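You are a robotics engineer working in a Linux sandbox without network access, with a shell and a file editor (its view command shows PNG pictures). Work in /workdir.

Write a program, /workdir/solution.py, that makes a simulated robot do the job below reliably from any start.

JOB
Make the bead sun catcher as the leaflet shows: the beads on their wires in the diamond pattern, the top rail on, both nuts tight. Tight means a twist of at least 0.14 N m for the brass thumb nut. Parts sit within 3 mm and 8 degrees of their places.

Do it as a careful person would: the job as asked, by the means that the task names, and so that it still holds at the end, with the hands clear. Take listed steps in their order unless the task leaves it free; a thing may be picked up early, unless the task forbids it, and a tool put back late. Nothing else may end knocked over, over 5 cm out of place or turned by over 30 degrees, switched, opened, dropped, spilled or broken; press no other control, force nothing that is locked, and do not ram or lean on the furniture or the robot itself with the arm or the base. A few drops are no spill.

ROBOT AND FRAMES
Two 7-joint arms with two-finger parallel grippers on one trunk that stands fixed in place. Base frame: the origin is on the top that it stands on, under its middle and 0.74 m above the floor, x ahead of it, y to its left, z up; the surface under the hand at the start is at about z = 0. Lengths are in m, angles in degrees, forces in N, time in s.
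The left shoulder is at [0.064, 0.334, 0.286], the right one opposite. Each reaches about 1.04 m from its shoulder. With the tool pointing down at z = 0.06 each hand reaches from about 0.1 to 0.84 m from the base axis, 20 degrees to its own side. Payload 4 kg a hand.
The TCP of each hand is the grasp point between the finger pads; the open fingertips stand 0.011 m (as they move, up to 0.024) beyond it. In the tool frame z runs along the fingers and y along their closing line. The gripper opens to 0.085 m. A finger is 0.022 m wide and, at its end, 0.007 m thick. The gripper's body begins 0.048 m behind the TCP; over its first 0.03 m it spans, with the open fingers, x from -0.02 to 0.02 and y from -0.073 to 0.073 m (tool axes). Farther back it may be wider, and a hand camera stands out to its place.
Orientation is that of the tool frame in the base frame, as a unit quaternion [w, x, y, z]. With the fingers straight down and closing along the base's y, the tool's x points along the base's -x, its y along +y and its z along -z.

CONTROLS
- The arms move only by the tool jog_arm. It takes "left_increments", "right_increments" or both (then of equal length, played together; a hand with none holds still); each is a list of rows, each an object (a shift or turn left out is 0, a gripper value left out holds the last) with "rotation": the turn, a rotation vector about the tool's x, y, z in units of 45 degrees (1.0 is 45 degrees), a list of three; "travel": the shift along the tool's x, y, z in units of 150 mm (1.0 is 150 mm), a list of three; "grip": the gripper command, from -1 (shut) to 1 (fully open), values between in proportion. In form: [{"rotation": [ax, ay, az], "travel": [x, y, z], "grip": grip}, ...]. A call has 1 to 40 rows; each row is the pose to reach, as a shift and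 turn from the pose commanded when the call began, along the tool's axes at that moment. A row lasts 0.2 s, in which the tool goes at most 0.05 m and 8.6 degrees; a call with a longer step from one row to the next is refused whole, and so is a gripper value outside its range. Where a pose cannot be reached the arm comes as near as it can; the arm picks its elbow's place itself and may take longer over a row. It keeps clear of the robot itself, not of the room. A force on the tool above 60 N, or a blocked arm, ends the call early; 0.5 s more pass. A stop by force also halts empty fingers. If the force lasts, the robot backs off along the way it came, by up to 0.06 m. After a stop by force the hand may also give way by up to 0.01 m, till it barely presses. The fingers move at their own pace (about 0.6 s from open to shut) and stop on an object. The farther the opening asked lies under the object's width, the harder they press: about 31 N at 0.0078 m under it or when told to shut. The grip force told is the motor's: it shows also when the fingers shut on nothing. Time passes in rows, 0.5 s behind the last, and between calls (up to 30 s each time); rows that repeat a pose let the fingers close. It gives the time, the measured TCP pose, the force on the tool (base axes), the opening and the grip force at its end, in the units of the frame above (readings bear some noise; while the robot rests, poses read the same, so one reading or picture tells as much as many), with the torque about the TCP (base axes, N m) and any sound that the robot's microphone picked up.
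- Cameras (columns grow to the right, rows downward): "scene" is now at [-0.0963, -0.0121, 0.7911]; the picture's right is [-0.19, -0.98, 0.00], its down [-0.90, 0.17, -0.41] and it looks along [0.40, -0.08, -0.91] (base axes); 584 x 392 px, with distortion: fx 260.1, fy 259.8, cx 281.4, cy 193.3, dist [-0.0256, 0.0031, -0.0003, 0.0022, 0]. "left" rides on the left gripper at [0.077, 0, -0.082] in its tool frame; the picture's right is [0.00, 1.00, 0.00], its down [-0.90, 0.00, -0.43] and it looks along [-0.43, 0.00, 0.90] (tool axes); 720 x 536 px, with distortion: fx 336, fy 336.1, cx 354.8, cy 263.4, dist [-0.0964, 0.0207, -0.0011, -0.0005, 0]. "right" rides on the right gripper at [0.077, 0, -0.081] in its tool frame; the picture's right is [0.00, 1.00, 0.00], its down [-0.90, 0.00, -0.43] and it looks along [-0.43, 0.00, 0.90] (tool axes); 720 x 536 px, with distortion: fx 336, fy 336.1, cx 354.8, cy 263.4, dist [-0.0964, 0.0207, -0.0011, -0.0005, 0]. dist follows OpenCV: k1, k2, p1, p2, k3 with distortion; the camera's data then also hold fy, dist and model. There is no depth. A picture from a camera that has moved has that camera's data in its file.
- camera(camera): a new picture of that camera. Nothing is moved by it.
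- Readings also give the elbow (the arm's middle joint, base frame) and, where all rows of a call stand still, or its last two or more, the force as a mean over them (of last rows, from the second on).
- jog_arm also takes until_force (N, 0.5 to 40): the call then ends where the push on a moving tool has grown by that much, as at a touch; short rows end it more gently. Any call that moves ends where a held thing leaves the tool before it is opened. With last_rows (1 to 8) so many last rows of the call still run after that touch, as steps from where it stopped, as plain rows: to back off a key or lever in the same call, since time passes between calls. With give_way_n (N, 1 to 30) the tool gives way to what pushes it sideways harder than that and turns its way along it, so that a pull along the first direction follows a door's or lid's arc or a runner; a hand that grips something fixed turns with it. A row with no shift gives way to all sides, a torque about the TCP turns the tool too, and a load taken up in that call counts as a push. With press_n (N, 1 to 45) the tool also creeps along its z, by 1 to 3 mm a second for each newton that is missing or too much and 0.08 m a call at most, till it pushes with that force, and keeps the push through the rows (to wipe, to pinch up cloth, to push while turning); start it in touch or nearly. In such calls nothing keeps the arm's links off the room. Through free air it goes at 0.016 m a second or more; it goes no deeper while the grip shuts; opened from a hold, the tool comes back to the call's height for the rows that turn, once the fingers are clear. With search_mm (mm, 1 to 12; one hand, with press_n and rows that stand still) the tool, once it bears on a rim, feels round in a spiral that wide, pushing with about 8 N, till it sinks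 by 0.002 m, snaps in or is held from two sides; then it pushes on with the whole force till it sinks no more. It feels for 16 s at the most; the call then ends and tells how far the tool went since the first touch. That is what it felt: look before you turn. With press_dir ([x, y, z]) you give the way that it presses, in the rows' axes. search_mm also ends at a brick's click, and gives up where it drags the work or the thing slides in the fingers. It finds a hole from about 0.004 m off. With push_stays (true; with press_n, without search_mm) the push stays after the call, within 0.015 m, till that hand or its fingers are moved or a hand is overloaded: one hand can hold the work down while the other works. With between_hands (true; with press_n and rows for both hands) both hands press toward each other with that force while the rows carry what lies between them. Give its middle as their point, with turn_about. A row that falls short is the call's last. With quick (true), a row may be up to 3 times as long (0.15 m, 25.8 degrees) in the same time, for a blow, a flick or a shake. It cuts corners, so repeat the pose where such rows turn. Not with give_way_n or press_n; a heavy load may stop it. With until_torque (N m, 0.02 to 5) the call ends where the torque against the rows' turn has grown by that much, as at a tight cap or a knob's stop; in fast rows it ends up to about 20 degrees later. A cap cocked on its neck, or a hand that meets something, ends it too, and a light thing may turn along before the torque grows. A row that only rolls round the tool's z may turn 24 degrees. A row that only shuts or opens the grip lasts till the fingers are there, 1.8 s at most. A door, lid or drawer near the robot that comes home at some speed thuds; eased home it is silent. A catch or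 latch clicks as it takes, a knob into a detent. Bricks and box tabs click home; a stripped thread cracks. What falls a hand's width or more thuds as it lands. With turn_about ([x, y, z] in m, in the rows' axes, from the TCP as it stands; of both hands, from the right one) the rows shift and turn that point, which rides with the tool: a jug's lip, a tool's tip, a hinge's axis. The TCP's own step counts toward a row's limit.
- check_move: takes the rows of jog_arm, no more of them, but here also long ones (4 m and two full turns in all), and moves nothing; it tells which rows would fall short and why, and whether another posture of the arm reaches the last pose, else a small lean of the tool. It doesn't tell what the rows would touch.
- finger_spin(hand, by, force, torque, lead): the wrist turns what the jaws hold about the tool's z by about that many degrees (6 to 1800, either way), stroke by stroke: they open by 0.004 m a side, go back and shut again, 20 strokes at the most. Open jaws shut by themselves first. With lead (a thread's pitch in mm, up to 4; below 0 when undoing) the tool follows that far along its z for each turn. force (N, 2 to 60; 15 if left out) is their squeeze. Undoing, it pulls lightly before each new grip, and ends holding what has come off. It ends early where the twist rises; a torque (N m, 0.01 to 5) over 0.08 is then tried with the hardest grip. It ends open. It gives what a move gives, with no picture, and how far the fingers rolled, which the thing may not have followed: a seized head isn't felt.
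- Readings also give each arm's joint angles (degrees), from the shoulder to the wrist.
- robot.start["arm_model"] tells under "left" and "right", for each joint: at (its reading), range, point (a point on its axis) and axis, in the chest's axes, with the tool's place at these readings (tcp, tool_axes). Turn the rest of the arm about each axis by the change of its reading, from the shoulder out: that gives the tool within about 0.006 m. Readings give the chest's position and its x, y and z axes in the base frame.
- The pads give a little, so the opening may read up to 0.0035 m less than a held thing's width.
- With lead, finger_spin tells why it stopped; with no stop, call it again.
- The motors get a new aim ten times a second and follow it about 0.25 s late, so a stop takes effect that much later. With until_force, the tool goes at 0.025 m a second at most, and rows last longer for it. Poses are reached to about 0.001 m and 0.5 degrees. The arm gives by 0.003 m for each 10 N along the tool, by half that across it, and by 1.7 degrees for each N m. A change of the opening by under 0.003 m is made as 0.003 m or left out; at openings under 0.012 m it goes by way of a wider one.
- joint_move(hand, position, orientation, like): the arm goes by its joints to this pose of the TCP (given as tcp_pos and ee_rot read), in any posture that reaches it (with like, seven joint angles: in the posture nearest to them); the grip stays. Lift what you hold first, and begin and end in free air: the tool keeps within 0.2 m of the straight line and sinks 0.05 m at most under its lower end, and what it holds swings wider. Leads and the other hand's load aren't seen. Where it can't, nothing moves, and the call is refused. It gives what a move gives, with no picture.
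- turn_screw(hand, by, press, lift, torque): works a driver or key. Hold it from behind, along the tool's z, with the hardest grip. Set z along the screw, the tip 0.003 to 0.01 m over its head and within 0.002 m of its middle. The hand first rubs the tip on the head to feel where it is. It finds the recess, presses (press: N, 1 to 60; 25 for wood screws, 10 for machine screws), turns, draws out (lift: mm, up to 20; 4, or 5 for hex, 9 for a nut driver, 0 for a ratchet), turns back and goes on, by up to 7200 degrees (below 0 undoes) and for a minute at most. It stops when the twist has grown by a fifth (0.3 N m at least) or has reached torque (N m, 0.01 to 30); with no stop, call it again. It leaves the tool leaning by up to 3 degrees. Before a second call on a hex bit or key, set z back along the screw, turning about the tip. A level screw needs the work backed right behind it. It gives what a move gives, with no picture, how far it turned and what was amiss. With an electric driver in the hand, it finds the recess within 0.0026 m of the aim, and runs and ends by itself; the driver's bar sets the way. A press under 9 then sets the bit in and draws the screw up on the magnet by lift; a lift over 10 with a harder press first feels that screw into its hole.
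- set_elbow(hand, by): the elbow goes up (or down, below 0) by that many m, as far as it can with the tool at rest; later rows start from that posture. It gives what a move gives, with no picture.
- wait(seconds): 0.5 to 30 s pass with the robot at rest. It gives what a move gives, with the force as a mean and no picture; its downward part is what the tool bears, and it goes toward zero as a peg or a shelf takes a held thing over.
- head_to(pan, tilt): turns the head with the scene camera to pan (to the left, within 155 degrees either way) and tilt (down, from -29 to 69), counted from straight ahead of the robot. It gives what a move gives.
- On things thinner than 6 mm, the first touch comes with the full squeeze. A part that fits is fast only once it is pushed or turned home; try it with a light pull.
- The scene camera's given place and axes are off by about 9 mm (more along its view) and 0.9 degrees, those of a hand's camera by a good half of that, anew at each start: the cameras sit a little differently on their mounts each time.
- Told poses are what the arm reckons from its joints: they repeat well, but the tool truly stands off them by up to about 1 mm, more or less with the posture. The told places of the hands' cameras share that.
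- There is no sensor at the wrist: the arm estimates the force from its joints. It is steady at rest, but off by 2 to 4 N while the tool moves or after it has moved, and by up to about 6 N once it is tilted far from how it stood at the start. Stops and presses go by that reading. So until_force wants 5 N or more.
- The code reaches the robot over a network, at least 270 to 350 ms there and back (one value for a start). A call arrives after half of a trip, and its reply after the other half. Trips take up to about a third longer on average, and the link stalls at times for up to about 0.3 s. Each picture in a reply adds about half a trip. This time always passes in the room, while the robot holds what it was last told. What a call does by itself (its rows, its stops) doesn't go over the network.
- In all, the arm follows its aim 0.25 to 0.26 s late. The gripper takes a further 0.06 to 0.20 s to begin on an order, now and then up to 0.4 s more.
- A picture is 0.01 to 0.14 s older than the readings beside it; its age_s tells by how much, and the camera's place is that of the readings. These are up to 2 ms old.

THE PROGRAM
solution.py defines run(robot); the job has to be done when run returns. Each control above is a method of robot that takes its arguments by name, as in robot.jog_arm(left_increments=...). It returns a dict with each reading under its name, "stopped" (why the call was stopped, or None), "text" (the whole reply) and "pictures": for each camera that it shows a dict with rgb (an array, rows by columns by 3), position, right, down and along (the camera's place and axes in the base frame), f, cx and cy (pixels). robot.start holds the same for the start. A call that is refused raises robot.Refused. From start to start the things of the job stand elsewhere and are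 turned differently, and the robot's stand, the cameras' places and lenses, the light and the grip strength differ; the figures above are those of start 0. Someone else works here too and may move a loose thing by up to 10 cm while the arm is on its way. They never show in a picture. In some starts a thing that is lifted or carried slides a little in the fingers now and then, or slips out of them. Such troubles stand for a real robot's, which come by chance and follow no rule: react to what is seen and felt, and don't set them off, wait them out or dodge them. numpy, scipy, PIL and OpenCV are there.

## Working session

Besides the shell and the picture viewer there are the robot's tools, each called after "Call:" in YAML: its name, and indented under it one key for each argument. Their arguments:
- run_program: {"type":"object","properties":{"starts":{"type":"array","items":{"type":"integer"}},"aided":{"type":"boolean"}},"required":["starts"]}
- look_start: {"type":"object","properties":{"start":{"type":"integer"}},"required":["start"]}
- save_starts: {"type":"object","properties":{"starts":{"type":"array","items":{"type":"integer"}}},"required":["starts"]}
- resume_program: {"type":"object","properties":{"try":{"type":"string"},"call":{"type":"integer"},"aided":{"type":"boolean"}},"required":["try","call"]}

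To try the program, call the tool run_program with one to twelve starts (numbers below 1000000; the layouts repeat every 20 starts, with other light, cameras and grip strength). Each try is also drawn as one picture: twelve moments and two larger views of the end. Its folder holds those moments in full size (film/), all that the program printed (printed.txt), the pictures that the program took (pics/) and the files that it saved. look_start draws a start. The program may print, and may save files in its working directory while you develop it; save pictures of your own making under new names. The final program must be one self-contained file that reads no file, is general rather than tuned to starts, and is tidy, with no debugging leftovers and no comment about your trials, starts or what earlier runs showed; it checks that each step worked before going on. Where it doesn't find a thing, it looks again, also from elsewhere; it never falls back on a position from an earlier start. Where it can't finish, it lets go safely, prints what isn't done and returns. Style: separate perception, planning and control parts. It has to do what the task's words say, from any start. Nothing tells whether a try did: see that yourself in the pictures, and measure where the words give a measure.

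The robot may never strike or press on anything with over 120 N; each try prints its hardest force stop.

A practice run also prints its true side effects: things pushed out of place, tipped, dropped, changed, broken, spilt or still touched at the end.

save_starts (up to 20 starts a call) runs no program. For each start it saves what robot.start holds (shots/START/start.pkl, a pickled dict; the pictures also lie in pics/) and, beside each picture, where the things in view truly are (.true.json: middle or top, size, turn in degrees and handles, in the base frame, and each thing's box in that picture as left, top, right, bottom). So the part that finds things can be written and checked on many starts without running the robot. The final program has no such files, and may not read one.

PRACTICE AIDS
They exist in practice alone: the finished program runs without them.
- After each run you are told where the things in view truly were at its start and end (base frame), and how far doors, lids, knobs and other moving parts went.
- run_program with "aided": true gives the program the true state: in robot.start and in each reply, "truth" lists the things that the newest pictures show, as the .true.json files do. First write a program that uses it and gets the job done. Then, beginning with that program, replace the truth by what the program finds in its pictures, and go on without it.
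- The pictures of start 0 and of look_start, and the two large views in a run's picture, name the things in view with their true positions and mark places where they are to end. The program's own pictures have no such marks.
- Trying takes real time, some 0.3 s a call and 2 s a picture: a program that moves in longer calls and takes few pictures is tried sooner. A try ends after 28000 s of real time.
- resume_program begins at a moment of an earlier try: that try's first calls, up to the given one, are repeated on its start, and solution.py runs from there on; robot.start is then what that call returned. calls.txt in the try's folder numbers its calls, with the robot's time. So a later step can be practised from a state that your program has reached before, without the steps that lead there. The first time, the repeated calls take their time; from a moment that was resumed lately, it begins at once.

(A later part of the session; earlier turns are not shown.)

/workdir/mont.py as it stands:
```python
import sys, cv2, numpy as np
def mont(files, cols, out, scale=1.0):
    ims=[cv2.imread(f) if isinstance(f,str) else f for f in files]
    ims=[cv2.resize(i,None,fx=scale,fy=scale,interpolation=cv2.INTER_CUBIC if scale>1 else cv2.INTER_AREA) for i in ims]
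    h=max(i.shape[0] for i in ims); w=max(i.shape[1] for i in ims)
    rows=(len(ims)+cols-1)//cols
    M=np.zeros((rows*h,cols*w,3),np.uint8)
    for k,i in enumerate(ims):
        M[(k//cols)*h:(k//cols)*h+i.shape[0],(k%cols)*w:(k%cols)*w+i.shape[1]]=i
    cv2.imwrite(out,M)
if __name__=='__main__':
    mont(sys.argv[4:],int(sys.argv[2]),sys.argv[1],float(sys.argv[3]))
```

View /workdir/v/leaf0.png

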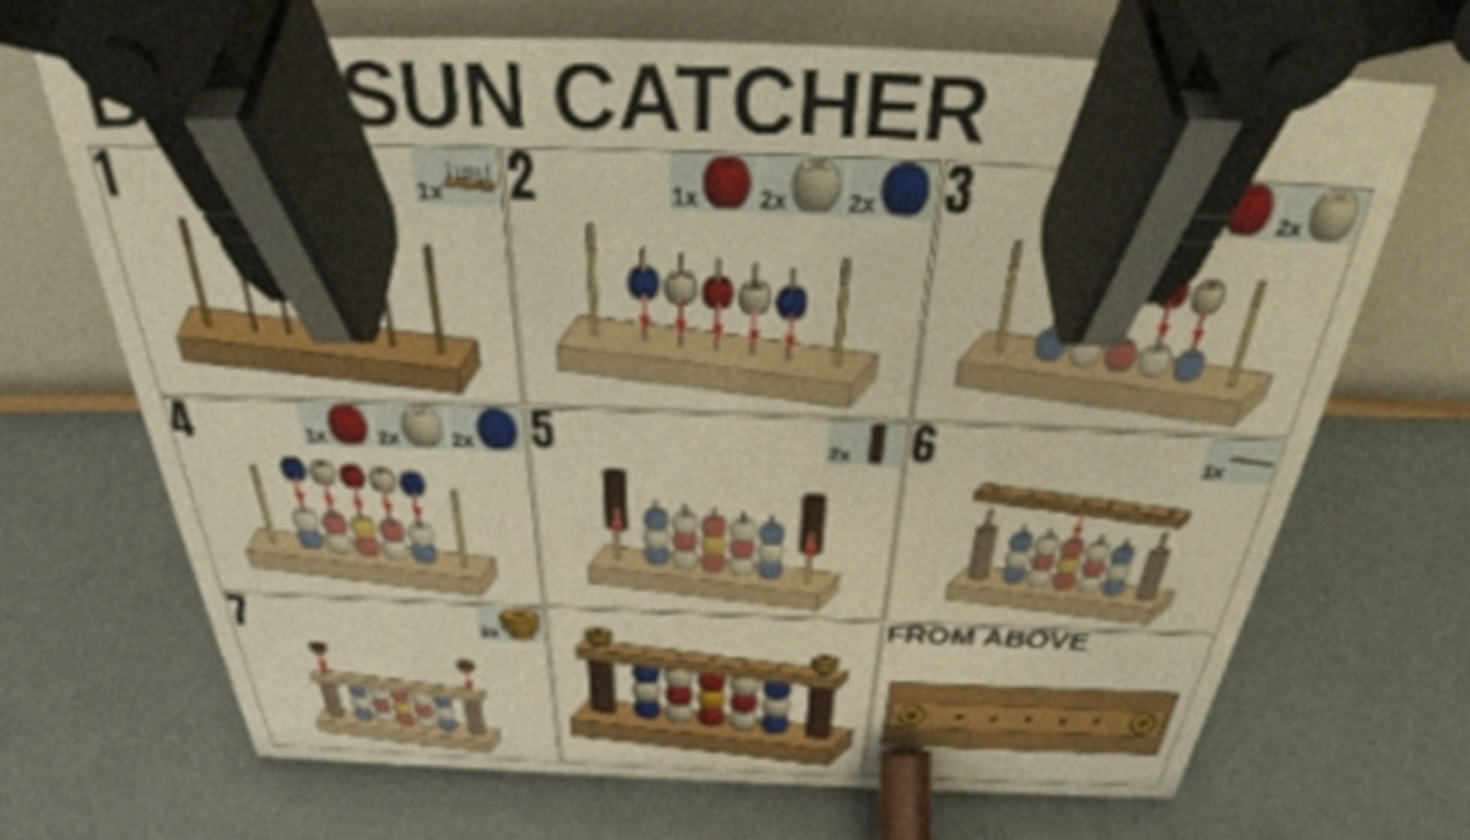

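View /workdir/v/scenes0.png

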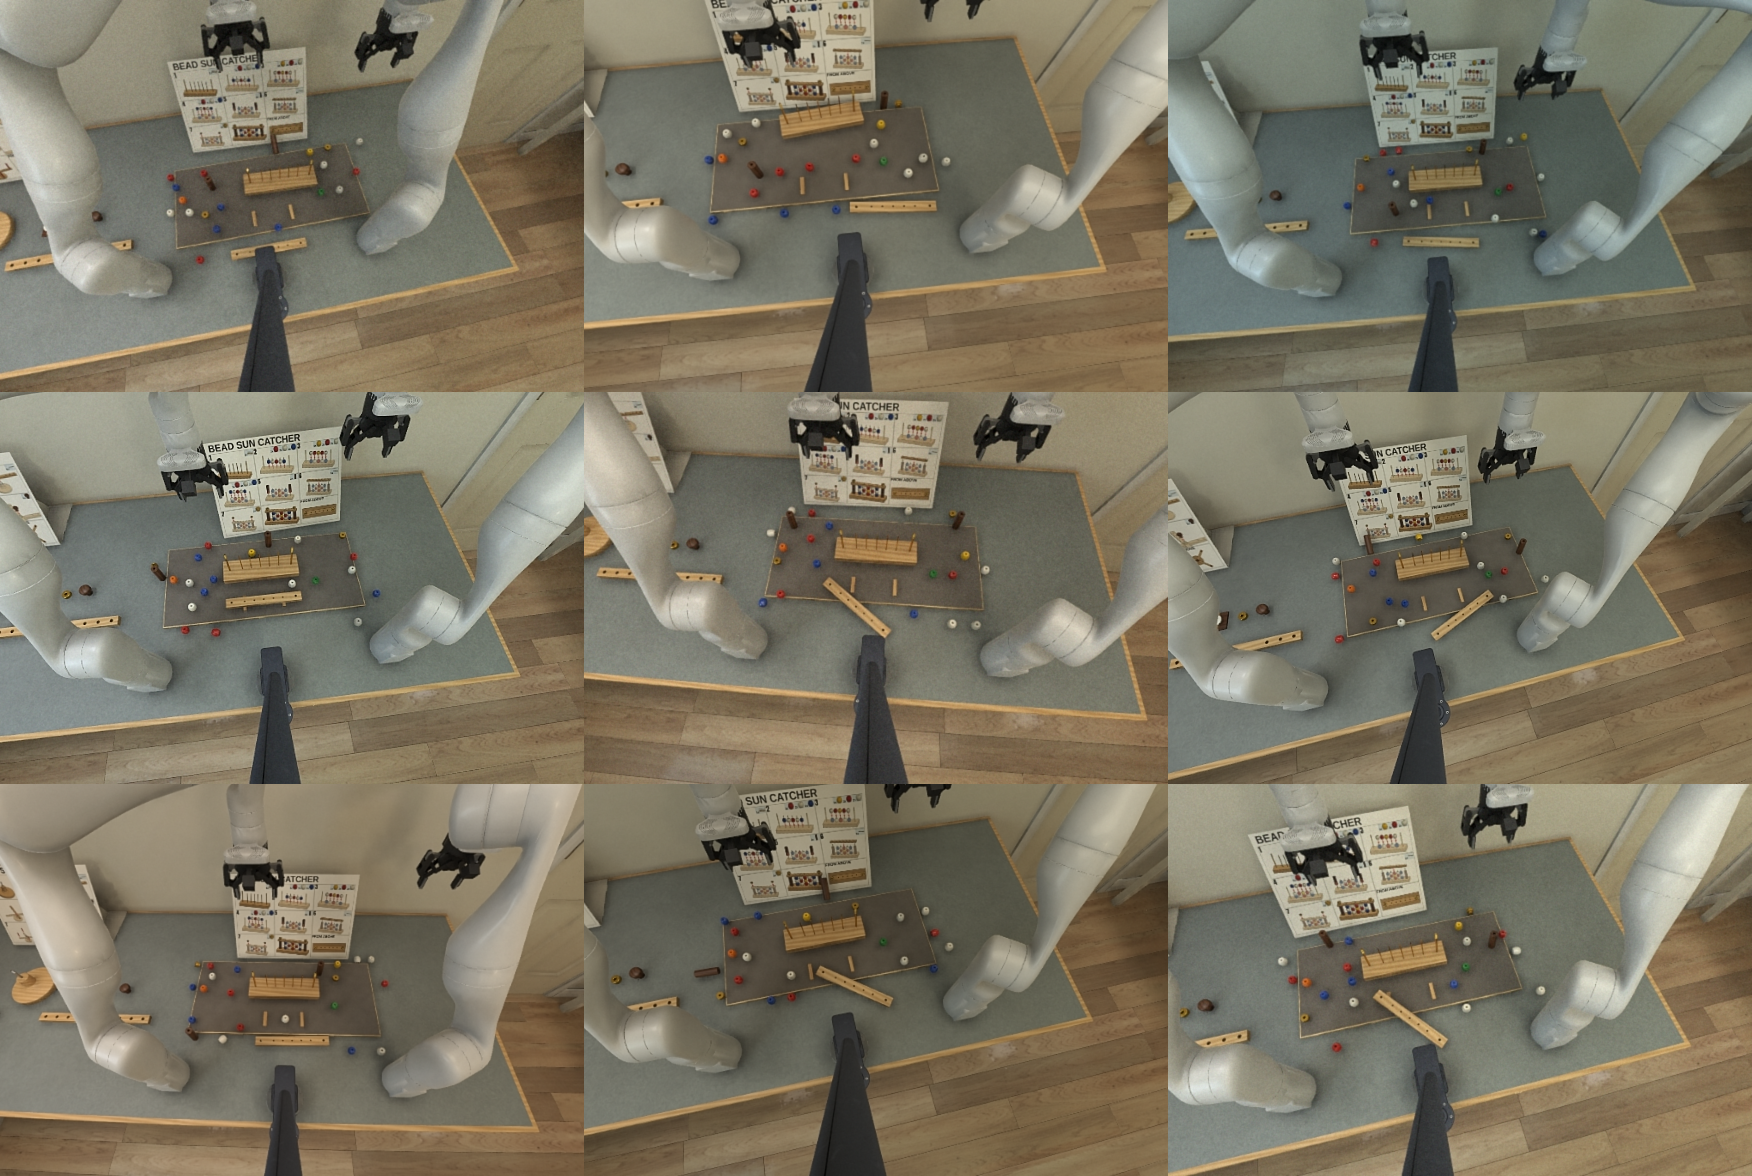

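View /workdir/v/scenes1.png

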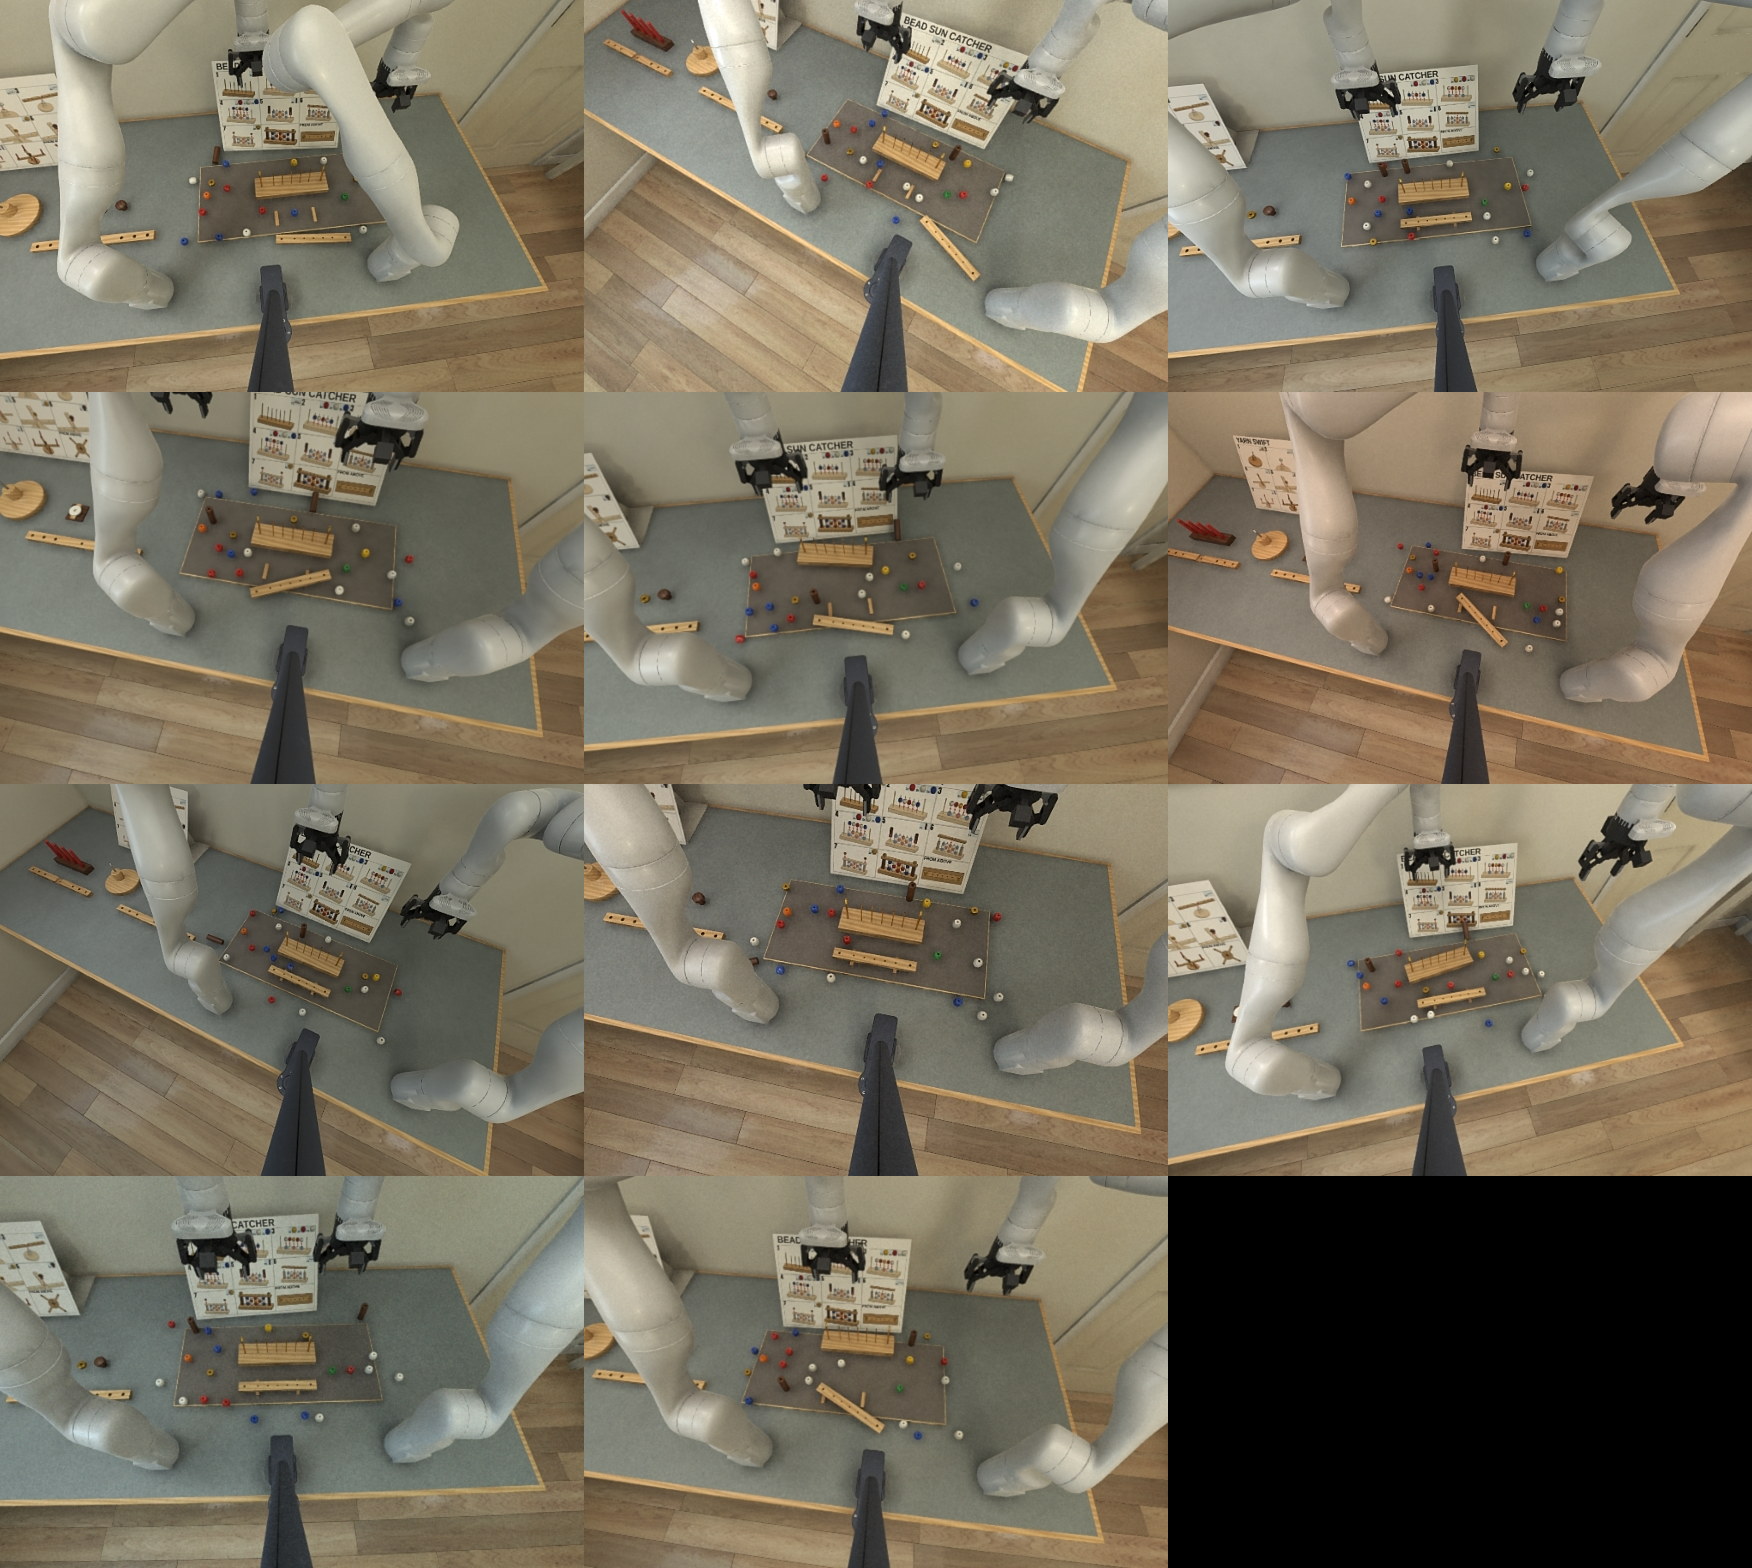

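```bash
cd /workdir; python3 - <<'E'
import json,pickle
for s in range(20):
    T={}
    for c in ['scene','left','right']:
        for t in json.load(open(f'shots/{s}/pics/000_{c}.true.json'))['things']:
            T[(t['name'],tuple(t['centre']))]=t
    d=pickle.load(open(f'shots/{s}/start.pkl','rb'))
    print('---',s,len(T),d['left_tcp_pos'],d['right_tcp_pos'],d['head pan, tilt'])
    b=[]
    for k,t in T.items():
        if 'bead' in t['name']:
            b.append(f"{t['name'][0]}({t['centre'][0]:.2f},{t['centre'][1]:.2f},{t['centre'][2]*1000:.0f}{'' if t['tilt'] in (0,180) else ' T%d'%t['tilt']})")
        else: print('  ',{a:v for a,v in t.items() if a!='box'})
    print('  ',' '.join(b))
E
```

```text
--- 0 16 [0.4593, -0.0198, 0.3655] [0.4582, -0.3894, 0.3039] [-10.7, 65.9]
   {'name': 'sun catcher base', 'centre': [0.305, -0.087, 0.068], 'size': [0.24, 0.072, 0.116], 'yaw': 88.0, 'tilt': 0, 'foot_top_z': [0.01, 0.126]}
   {'name': 'pale top rail', 'centre': [0.088, -0.012, 0.006], 'size': [0.23, 0.028, 0.012], 'yaw': 89.0, 'tilt': 0, 'foot_top_z': [0.0, 0.012]}
   b(0.14,-0.05,21) w(0.26,0.28,11) r(0.29,-0.35,21) w(0.25,0.22,21) b(0.18,0.14,21) r(0.39,0.28,11) y(0.40,-0.21,21) r(0.09,0.20,11) w(0.34,-0.25,21) b(0.25,0.12,21) w(0.23,-0.27,21) r(0.38,0.16,21) w(0.41,-0.40,11) b(0.34,0.26,21)
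--- 1 16 [0.4395, 0.1354, 0.2645] [0.4764, -0.2613, 0.3175] [-6.0, 68.4]
   {'name': 'sun catcher base', 'centre': [0.443, 0.053, 0.068], 'size': [0.24, 0.072, 0.116], 'yaw': -83.0, 'tilt': 0, 'foot_top_z': [0.01, 0.126]}
   b(0.16,0.03,11) w(0.45,0.25,21) r(0.30,-0.04,21) w(0.42,0.33,21) b(0.17,0.17,11) w(0.24,-0.17,21) r(0.23,0.24,21) y(0.41,-0.12,21) r(0.28,0.18,21) w(0.35,-0.09,21) b(0.35,0.38,11) w(0.27,-0.29,11) r(0.29,0.09,21) w(0.29,-0.22,21) b(0.17,0.35,11)
--- 2 16 [0.4565, 0.0548, 0.3652] [0.4486, -0.3071, 0.2719] [-5.8, 62.9]
   {'name': 'sun catcher base', 'centre': [0.35, -0.043, 0.068], 'size': [0.24, 0.072, 0.116], 'yaw': -90.0, 'tilt': 0, 'foot_top_z': [0.01, 0.126]}
   b(0.14,-0.33,11) w(0.27,0.07,21) r(0.30,-0.25,21) w(0.35,0.12,21) b(0.29,0.28,11) w(0.14,-0.30,11) r(0.48,0.17,11) y(0.51,-0.35,11) r(0.16,0.19,12 T106) w(0.49,-0.29,11) b(0.40,0.14,21) w(0.20,-0.19,21) r(0.49,0.11,12 T74) w(0.33,-0.37,11) b(0.28,0.01,21)
--- 3 16 [0.4399, 0.1327, 0.2733] [0.4638, -0.2836, 0.337] [-6.4, 63.3]
   {'name': 'sun catcher base', 'centre': [0.35, 0.007, 0.068], 'size': [0.24, 0.072, 0.116], 'yaw': -90.0, 'tilt': 0, 'foot_top_z': [0.01, 0.126]}
   b(0.23,-0.34,11) w(0.24,0.23,21) r(0.36,-0.30,21) w(0.33,0.24,21) b(0.29,0.19,21) w(0.28,-0.09,21) r(0.18,0.25,11) y(0.41,0.03,21) r(0.46,0.18,21) w(0.45,-0.13,21) b(0.42,0.21,21) w(0.14,-0.27,11) r(0.16,0.16,12 T90) w(0.31,-0.28,21) b(0.33,0.16,21)
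--- 4 16 [0.4406, 0.132, 0.2975] [0.4733, -0.2665, 0.2856] [3.6, 66.4]
   {'name': 'sun catcher base', 'centre': [0.35, 0.007, 0.068], 'size': [0.24, 0.072, 0.116], 'yaw': -90.0, 'tilt': 0, 'foot_top_z': [0.01, 0.126]}
   b(0.17,-0.11,11) w(0.49,0.29,12 T90) r(0.29,-0.22,21) w(0.40,0.34,12 T90) b(0.17,0.32,12 T90) w(0.14,-0.21,11) r(0.48,0.22,11) y(0.35,-0.26,21) r(0.38,0.21,21) w(0.51,-0.09,11) b(0.30,0.18,21) w(0.14,-0.28,11) r(0.19,0.27,21) w(0.32,-0.32,11) b(0.43,0.16,21)
--- 5 16 [0.4531, 0.0785, 0.34] [0.4421, -0.3171, 0.2817] [-14.7, 63.1]
   {'name': 'sun catcher base', 'centre': [0.372, -0.089, 0.068], 'size': [0.24, 0.072, 0.116], 'yaw': 89.0, 'tilt': 0, 'foot_top_z': [0.01, 0.126]}
   {'name': 'pale top rail', 'centre': [0.174, -0.142, 0.014], 'size': [0.23, 0.028, 0.012], 'yaw': 114.0, 'tilt': 8, 'foot_top_z': [0.0, 0.028]}
   w(0.19,0.05,21) r(0.29,-0.32,21) w(0.47,0.23,11) b(0.27,0.07,21) w(0.23,-0.44,11) r(0.41,0.24,12 T90) y(0.50,-0.07,12 T90) r(0.42,0.09,21) w(0.46,-0.23,21) b(0.25,0.03,21) w(0.19,-0.28,21) r(0.19,0.24,12 T90) w(0.33,-0.25,21) b(0.39,0.11,21)
--- 6 16 [0.4524, 0.0824, 0.3421] [0.5143, -0.4136, 0.3321] [1.2, 59.1]
   {'name': 'sun catcher base', 'centre': [0.35, 0.007, 0.068], 'size': [0.24, 0.072, 0.116], 'yaw': -90.0, 'tilt': 0, 'foot_top_z': [0.01, 0.126]}
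   b(0.14,-0.20,11) w(0.40,0.26,21) r(0.38,-0.35,11) w(0.17,0.20,12 T90) b(0.35,0.33,11) w(0.24,0.00,21) r(0.44,0.28,21) y(0.45,-0.19,21) r(0.21,0.14,21) w(0.48,-0.26,12 T75) b(0.43,0.18,21) w(0.14,-0.29,11) r(0.33,0.19,21) w(0.48,-0.32,11) b(0.23,0.30,21)
--- 7 16 [0.4365, 0.1442, 0.262] [0.4763, -0.2624, 0.3182] [-12.4, 68.8]
   {'name': 'sun catcher base', 'centre': [0.35, 0.007, 0.068], 'size': [0.24, 0.072, 0.116], 'yaw': -90.0, 'tilt': 0, 'foot_top_z': [0.01, 0.126]}
   b(0.17,-0.29,11) w(0.24,0.12,21) r(0.29,-0.33,12 T90) w(0.32,0.24,21) b(0.46,0.30,21) w(0.21,-0.21,21) r(0.17,0.13,11) y(0.42,0.05,21) r(0.42,0.28,21) w(0.36,-0.23,21) b(0.46,0.20,21) w(0.23,-0.35,11) r(0.26,0.27,21) w(0.37,-0.32,11) b(0.18,0.19,11)
--- 8 16 [0.4454, 0.1141, 0.2895] [0.477, -0.2606, 0.2854] [-13.7, 64.6]
   {'name': 'sun catcher base', 'centre': [0.35, 0.007, 0.068], 'size': [0.24, 0.072, 0.116], 'yaw': -90.0, 'tilt': 0, 'foot_top_z': [0.01, 0.126]}
   b(0.24,-0.12,21) w(0.25,0.16,21) r(0.37,-0.30,21) w(0.44,0.36,11) b(0.32,0.16,21) w(0.17,-0.13,11) r(0.37,0.17,21) y(0.43,-0.18,21) r(0.14,0.22,11) w(0.37,-0.19,21) b(0.46,0.16,21) w(0.17,-0.35,11) r(0.37,0.33,11) w(0.31,-0.32,12 T90) b(0.29,0.24,21)
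--- 9 16 [0.5437, -0.0159, 0.2912] [0.4259, -0.3379, 0.264] [-6.3, 62.6]
   {'name': 'sun catcher base', 'centre': [0.35, -0.093, 0.068], 'size': [0.24, 0.072, 0.116], 'yaw': -90.0, 'tilt': 0, 'foot_top_z': [0.01, 0.126]}
   {'name': 'pale top rail', 'centre': [0.163, -0.138, 0.006], 'size': [0.23, 0.028, 0.012], 'yaw': 85.0, 'tilt': 0, 'foot_top_z': [0.0, 0.012]}
   b(0.25,-0.09,21) w(0.20,0.06,21) r(0.44,-0.42,12 T90) w(0.41,0.24,12 T90) b(0.20,0.26,11) r(0.29,0.20,21) y(0.44,-0.12,21) r(0.27,0.01,21) w(0.44,-0.22,21) b(0.46,0.12,21) w(0.17,-0.29,11) r(0.36,0.12,21) w(0.33,-0.37,21) b(0.20,0.15,21)
--- 10 16 [0.4628, 0.2864, 0.2726] [0.4521, -0.0831, 0.2657] [28.8, 68.8]
   {'name': 'sun catcher base', 'centre': [0.35, 0.107, 0.068], 'size': [0.24, 0.072, 0.116], 'yaw': -90.0, 'tilt': 0, 'foot_top_z': [0.01, 0.126]}
   {'name': 'pale top rail', 'centre': [0.138, -0.132, 0.011], 'size': [0.23, 0.028, 0.012], 'yaw': -112.0, 'tilt': 5, 'foot_top_z': [0.0, 0.022]}
   b(0.14,0.04,11) r(0.31,-0.11,21) w(0.26,0.23,21) b(0.41,0.28,21) w(0.25,0.06,21) r(0.35,0.32,21) y(0.42,-0.08,21) r(0.20,0.17,21) w(0.37,-0.19,21) b(0.28,0.18,21) w(0.23,0.01,21) r(0.15,0.32,11) w(0.45,-0.22,12 T74) b(0.47,0.26,21)
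--- 11 16 [0.4391, 0.1357, 0.3102] [0.3702, -0.2724, 0.3494] [-7.8, 61.6]
   {'name': 'sun catcher base', 'centre': [0.35, 0.007, 0.068], 'size': [0.24, 0.072, 0.116], 'yaw': -90.0, 'tilt': 0, 'foot_top_z': [0.01, 0.126]}
   b(0.17,-0.28,11) w(0.25,0.23,21) r(0.33,-0.32,11) w(0.41,0.23,21) b(0.28,0.09,21) w(0.16,-0.17,11) r(0.48,0.18,11) y(0.34,-0.25,21) r(0.20,0.09,21) w(0.46,-0.06,21) b(0.29,0.20,21) w(0.24,-0.16,21) r(0.34,0.18,21) w(0.39,-0.35,11) b(0.45,0.31,21)
--- 12 16 [0.5302, 0.3679, 0.274] [0.3668, -0.0829, 0.3458] [10.1, 67.9]
   {'name': 'sun catcher base', 'centre': [0.35, 0.057, 0.068], 'size': [0.24, 0.072, 0.116], 'yaw': -90.0, 'tilt': 0, 'foot_top_z': [0.01, 0.126]}
   b(0.21,-0.27,11) w(0.29,0.18,21) r(0.36,-0.29,11) w(0.48,0.38,11) b(0.48,0.32,11) w(0.17,-0.30,11) r(0.29,0.27,21) y(0.35,-0.16,21) r(0.22,0.19,21) w(0.43,-0.13,21) b(0.27,0.23,21) w(0.22,-0.10,21) r(0.20,0.27,21) w(0.29,-0.24,21) b(0.51,0.21,11)
--- 13 16 [0.4375, 0.1403, 0.3044] [0.4272, -0.17, 0.258] [-6.3, 61.6]
   {'name': 'sun catcher base', 'centre': [0.424, 0.034, 0.068], 'size': [0.24, 0.072, 0.116], 'yaw': 81.0, 'tilt': 0, 'foot_top_z': [0.01, 0.126]}
   b(0.22,-0.37,11) w(0.46,0.22,21) r(0.29,-0.22,21) w(0.44,0.33,11) b(0.27,0.24,21) w(0.28,-0.04,21) r(0.18,0.32,12 T105) y(0.35,-0.12,21) r(0.22,0.18,21) w(0.33,-0.07,21) b(0.26,0.30,21) w(0.14,-0.15,11) r(0.38,0.30,21) w(0.35,-0.35,11) b(0.20,0.22,21)
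--- 14 16 [0.4582, 0.0383, 0.3653] [0.4869, -0.3678, 0.2957] [12.1, 62.2]
   {'name': 'sun catcher base', 'centre': [0.35, 0.007, 0.068], 'size': [0.24, 0.072, 0.116], 'yaw': -90.0, 'tilt': 0, 'foot_top_z': [0.01, 0.126]}
   b(0.24,-0.20,21) w(0.21,0.17,21) r(0.29,-0.22,21) w(0.21,0.33,12 T75) b(0.33,0.24,21) w(0.14,-0.18,11) r(0.45,0.36,11) y(0.46,-0.27,21) r(0.28,0.22,21) w(0.45,0.02,21) b(0.33,0.20,21) w(0.24,-0.26,21) r(0.45,0.20,21) w(0.29,-0.27,21) b(0.48,0.25,11)
--- 15 16 [0.4278, 0.1676, 0.3481] [0.4305, -0.1618, 0.2553] [25.5, 65.2]
   {'name': 'sun catcher base', 'centre': [0.35, 0.107, 0.068], 'size': [0.24, 0.072, 0.116], 'yaw': -90.0, 'tilt': 0, 'foot_top_z': [0.01, 0.126]}
   b(0.28,0.16,21) w(0.21,0.39,21) r(0.36,-0.23,12 T105) w(0.42,0.27,21) b(0.29,0.23,21) w(0.14,0.05,11) r(0.29,0.32,21) y(0.38,-0.14,21) r(0.14,0.17,11) w(0.45,0.07,21) b(0.31,0.27,21) w(0.17,-0.22,11) r(0.44,0.40,21) w(0.31,-0.12,21) b(0.51,0.31,12 T90)
--- 16 16 [0.4292, 0.1656, 0.3343] [0.4351, -0.1484, 0.326] [11.2, 68.8]
   {'name': 'sun catcher base', 'centre': [0.35, 0.057, 0.068], 'size': [0.24, 0.072, 0.116], 'yaw': -90.0, 'tilt': 0, 'foot_top_z': [0.01, 0.126]}
   b(0.17,-0.18,11) w(0.17,0.16,11) r(0.45,-0.27,11) w(0.24,0.41,11) b(0.37,0.26,21) w(0.14,-0.25,11) r(0.29,0.14,21) y(0.45,-0.06,21) r(0.30,0.34,21) w(0.40,-0.15,21) b(0.45,0.20,21) w(0.20,-0.29,11) r(0.36,0.21,21) w(0.29,-0.22,21) b(0.17,0.31,12 T105)
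--- 17 16 [0.5361, -0.09, 0.2818] [0.3619, -0.5124, 0.3585] [-12.1, 61.0]
   {'name': 'sun catcher base', 'centre': [0.378, -0.076, 0.068], 'size': [0.24, 0.072, 0.116], 'yaw': 99.0, 'tilt': 0, 'foot_top_z': [0.01, 0.126]}
   b(0.13,-0.19,11) w(0.19,0.04,21) r(0.29,-0.32,21) w(0.20,-0.01,21) b(0.39,0.21,21) w(0.18,-0.42,11) r(0.46,0.06,21) y(0.39,-0.24,21) r(0.33,0.08,21) w(0.34,-0.33,21) b(0.46,0.24,12 T105) w(0.27,-0.43,11) r(0.29,-0.10,21) w(0.29,-0.37,21) b(0.28,0.13,21)
--- 18 16 [0.3589, 0.1131, 0.3564] [0.4318, -0.1582, 0.2877] [-1.0, 62.6]
   {'name': 'sun catcher base', 'centre': [0.35, 0.007, 0.068], 'size': [0.24, 0.072, 0.116], 'yaw': -90.0, 'tilt': 0, 'foot_top_z': [0.01, 0.126]}
   b(0.15,-0.07,11) w(0.27,0.37,11) r(0.29,-0.22,21) w(0.20,0.28,21) b(0.14,0.08,11) w(0.14,-0.11,11) r(0.48,0.36,11) y(0.45,0.03,21) r(0.19,0.16,21) w(0.34,-0.29,21) b(0.38,0.20,21) w(0.26,-0.36,11) r(0.20,0.22,21) w(0.29,-0.27,21) b(0.45,0.23,21)
--- 19 16 [0.4386, 0.1385, 0.3041] [0.481, -0.2533, 0.2678] [7.1, 61.5]
   {'name': 'sun catcher base', 'centre': [0.438, 0.087, 0.068], 'size': [0.24, 0.072, 0.116], 'yaw': 91.0, 'tilt': 0, 'foot_top_z': [0.01, 0.126]}
   b(0.15,-0.12,11) w(0.28,0.22,21) r(0.40,-0.20,21) w(0.33,0.22,21) b(0.38,0.43,11) w(0.18,-0.08,11) r(0.44,0.37,21) y(0.39,-0.09,21) r(0.33,0.32,21) w(0.35,0.13,21) b(0.46,0.31,21) w(0.16,-0.24,11) r(0.38,0.31,21) w(0.33,-0.20,21) b(0.19,0.39,21)
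```

Call:
look_start:
  start: 7

```text
clock: 0.0
left_tcp_pos: [0.4365, 0.1442, 0.262]
left_ee_rot: [-0.001, 0.001, 1.0, 0.0]
left_wrist_force: [0.0, 0.0, 0.0]
left_torque: [0.0, 0.0, 0.0]
left_opening: 0.0853
left_gripper_force: 0.1
left_joint angles: [1.0, 21.5, -35.1, 92.8, 12.9, 69.9, 141.4]
left_elbow: [0.2099, 0.3342, 0.679]
right_tcp_pos: [0.4763, -0.2624, 0.3182]
right_ee_rot: [0.0, 0.0, 1.0, 0.0]
right_wrist_force: [0.0, 0.0, 0.0]
right_torque: [0.0, 0.0, 0.0]
right_opening: 0.0853
right_gripper_force: 0.1
right_joint angles: [-35.4, 33.7, -76.5, 84.5, 32.7, 87.2, 139.6]
right_elbow: [0.2399, -0.47, 0.6391]
chest position: [0.0, -0.0001, 0.2859]
chest axes: [[1.0, 0.0004, 0.0], [-0.0004, 1.0, 0.0], [0.0, 0.0, 1.0]]
head pan, tilt: [-12.4, 68.8]
pictures: runs/002_start7/pics/000_scene.png, runs/002_start7/pics/000_right.png, runs/002_start7/pics/000_left.png
```

```bash
cd /workdir; python3 - <<'E'
from mont import mont
mont([f'shots/{i}/pics/000_{c}.png' for i in [4,7,15] for c in ['right','left']],2,'v/a.png')
E
```

```text
(no output)
```

View /workdir/v/a.png

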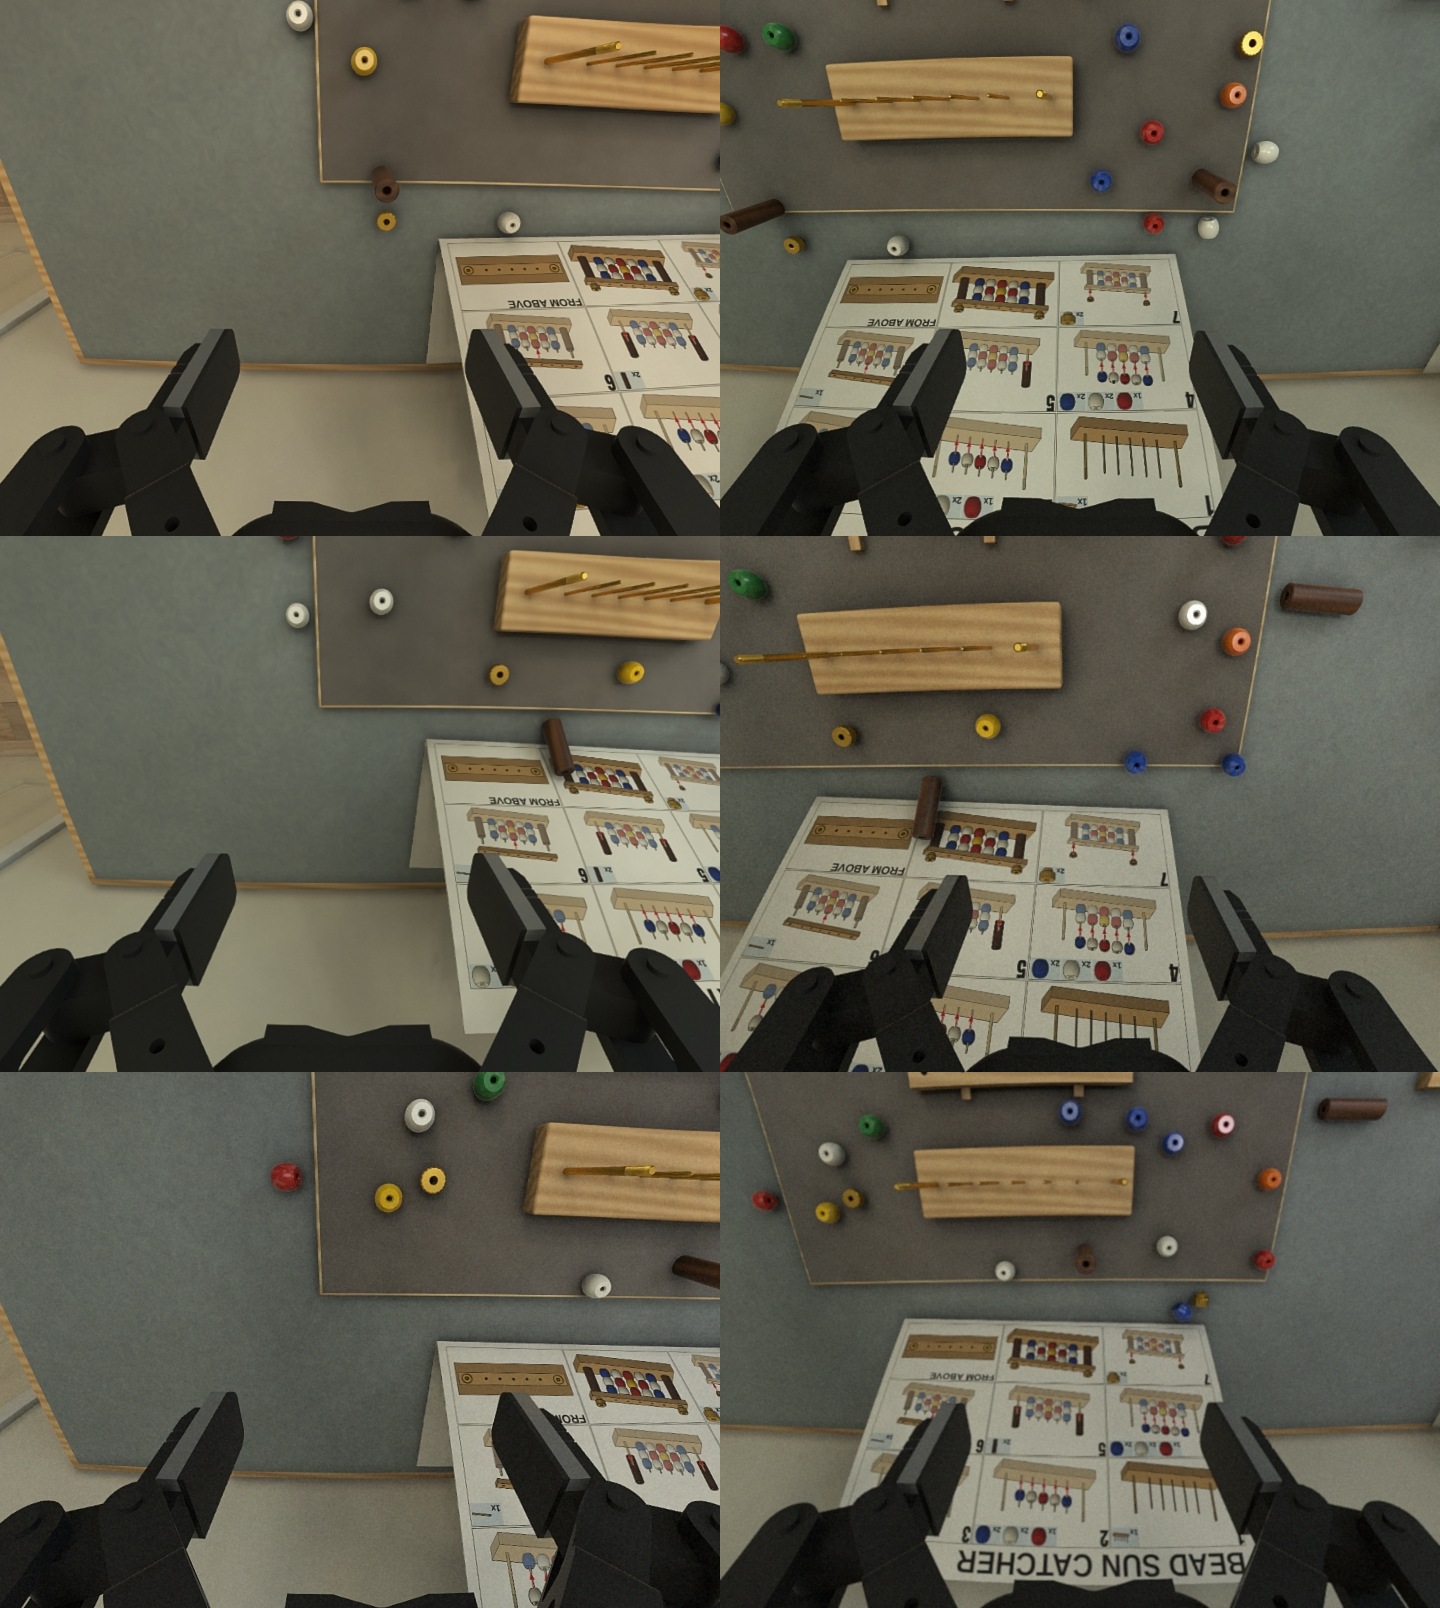

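```bash
cd /workdir; mkdir -p dev; cat > dev/lib0.py <<'E'
import numpy as np, time, os, pickle
from scipy.spatial.transform import Rotation as Rot
def q2R(q): return Rot.from_quat([q[1],q[2],q[3],q[0]]).as_matrix()
def R2q(R):
    x,y,z,w=Rot.from_matrix(R).as_quat(); return [float(w),float(x),float(y),float(z)]
def ori(yaw,tilt=0):
    # yaw: direction of tool x (camera side); tilt>0: camera side rises
    c,s=np.cos(np.radians(yaw)),np.sin(np.radians(yaw))
    R=np.array([[c,s,0],[s,-c,0],[0,0,-1.]])
    return R@Rot.from_euler('y',tilt,degrees=True).as_matrix()
class B:
    def __init__(s,robot):
        s.r=robot; s.last=robot.start; s.log=[]
        s.cmd={h:(np.array(s.last[h+'_tcp_pos']),q2R(s.last[h+'_ee_rot'])) for h in('left','right')}
    def pose(s,h): return np.array(s.last[h+'_tcp_pos']),q2R(s.last[h+'_ee_rot'])
    def rows(s,h,p,R,step=0.04,astep=8,grip=None):
        p0,R0=s.cmd[h]
        d=R0.T@(np.array(p)-p0); w=Rot.from_matrix(R0.T@R).as_rotvec()
        n=int(max(1,np.ceil(np.linalg.norm(d)/step),np.ceil(np.degrees(np.linalg.norm(w))/astep)))
        rows=[{'travel':(d*k/n/0.15).tolist(),'rotation':(np.degrees(w)*k/n/45).tolist()} for k in range(1,n+1)]
        if grip is not None:
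            for r in rows:r['grip']=grip
        return rows
    def go(s,h,p,R,step=0.04,astep=8,grip=None,hold=1,**k):
        rows=s.rows(h,p,R,step,astep,grip); rows+= [rows[-1]]*hold
        t=time.time()
        s.last=s.r.jog_arm(**{h+'_increments':rows},**k)
        s.cmd[h]=(np.array(p,float),R)
        pp,RR=s.pose(h)
        print('go',h,np.round(p,4),'err',np.round((pp-p)*1000,1),round(np.degrees(Rot.from_matrix(R.T@RR).magnitude()),2),'stop',s.last['stopped'],'J',s.last[h+'_joint angles'],'F',s.last[h+'_wrist_force'],'op',s.last[h+'_opening'],'clk',s.last['clock'],'pics',list(s.last.get('pictures',{})),'rt %.1f'%(time.time()-t))
        if s.last['stopped']: s.cmd[h]=(pp,RR)
        return s.last
    def jm(s,h,p,R,**k):
        t=time.time()
        s.last=s.r.joint_move(hand=h,position=[float(a) for a in p],orientation=R2q(R),**k)
        s.cmd[h]=(np.array(p,float),R)
        pp,RR=s.pose(h)
        print('jm',h,np.round(p,4),'err',np.round((pp-p)*1000,1),round(np.degrees(Rot.from_matrix(R.T@RR).magnitude()),2),'stop',s.last['stopped'],'J',s.last[h+'_joint angles'],'clk',s.last['clock'],'rt %.1f'%(time.time()-t))
        return s.last
    def pic(s,c):
        t=time.time()
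        r=s.r.camera(camera=c); s.log.append((c,r)); print('pic',c,r.get('clock'),'rt %.1f'%(time.time()-t)); return r
E
cat dev/lib0.py > solution.py; cat >> solution.py <<'E'
def run(robot):
    print(os.getcwd(), os.listdir('.'), os.path.exists('/workdir/dev'), os.cpu_count())
    print([a for a in dir(robot) if not a.startswith('_')])
    b=B(robot)
    print(robot.start.get('truth'))
    r=b.go('right',[0.40,-0.42,0.25],ori(180)); print(r['text']); print(r.keys())
    r=b.go('left',[0.30,0.0,0.25],ori(180))
    r=b.pic('left'); print(r['text']); print(r.keys())
    print(robot.check_move(left_increments=b.rows('left',[0.10,0.3,0.1],ori(0),step=0.1,astep=30)))
    b.go('left',[0.35,0.007,0.16],ori(180)); b.pic('left')
    b.go('left',[0.35,0.007,0.16],ori(135)); b.pic('left')
    b.go('left',[0.35,0.007,0.16],ori(90)); b.pic('left')
    b.go('left',[0.35,0.007,0.16],ori(180)); 
    b.go('left',[0.29,0.007,0.16],ori(180,-20)); b.pic('left')
    b.go('left',[0.31,0.007,0.11],ori(180,-35)); b.pic('left')
    b.go('left',[0.30,0.0,0.25],ori(180))
    b.go('left',[0.32,0.24,0.2],ori(180))
    b.go('left',[0.32,0.24,0.06],ori(180)); b.pic('left'); b.pic('scene')
    b.go('left',[0.32,0.24,0.25],ori(180));
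    b.go('right',[0.29,-0.33,0.06],ori(180)); b.pic('right')
    b.go('right',[0.29,-0.33,0.25],ori(180))
    b.go('right',[0.30,-0.10,0.2],ori(180)); b.pic('right')
    pickle.dump(b.log,open('log.pkl','wb'))
E
```

```text
(no output)
```

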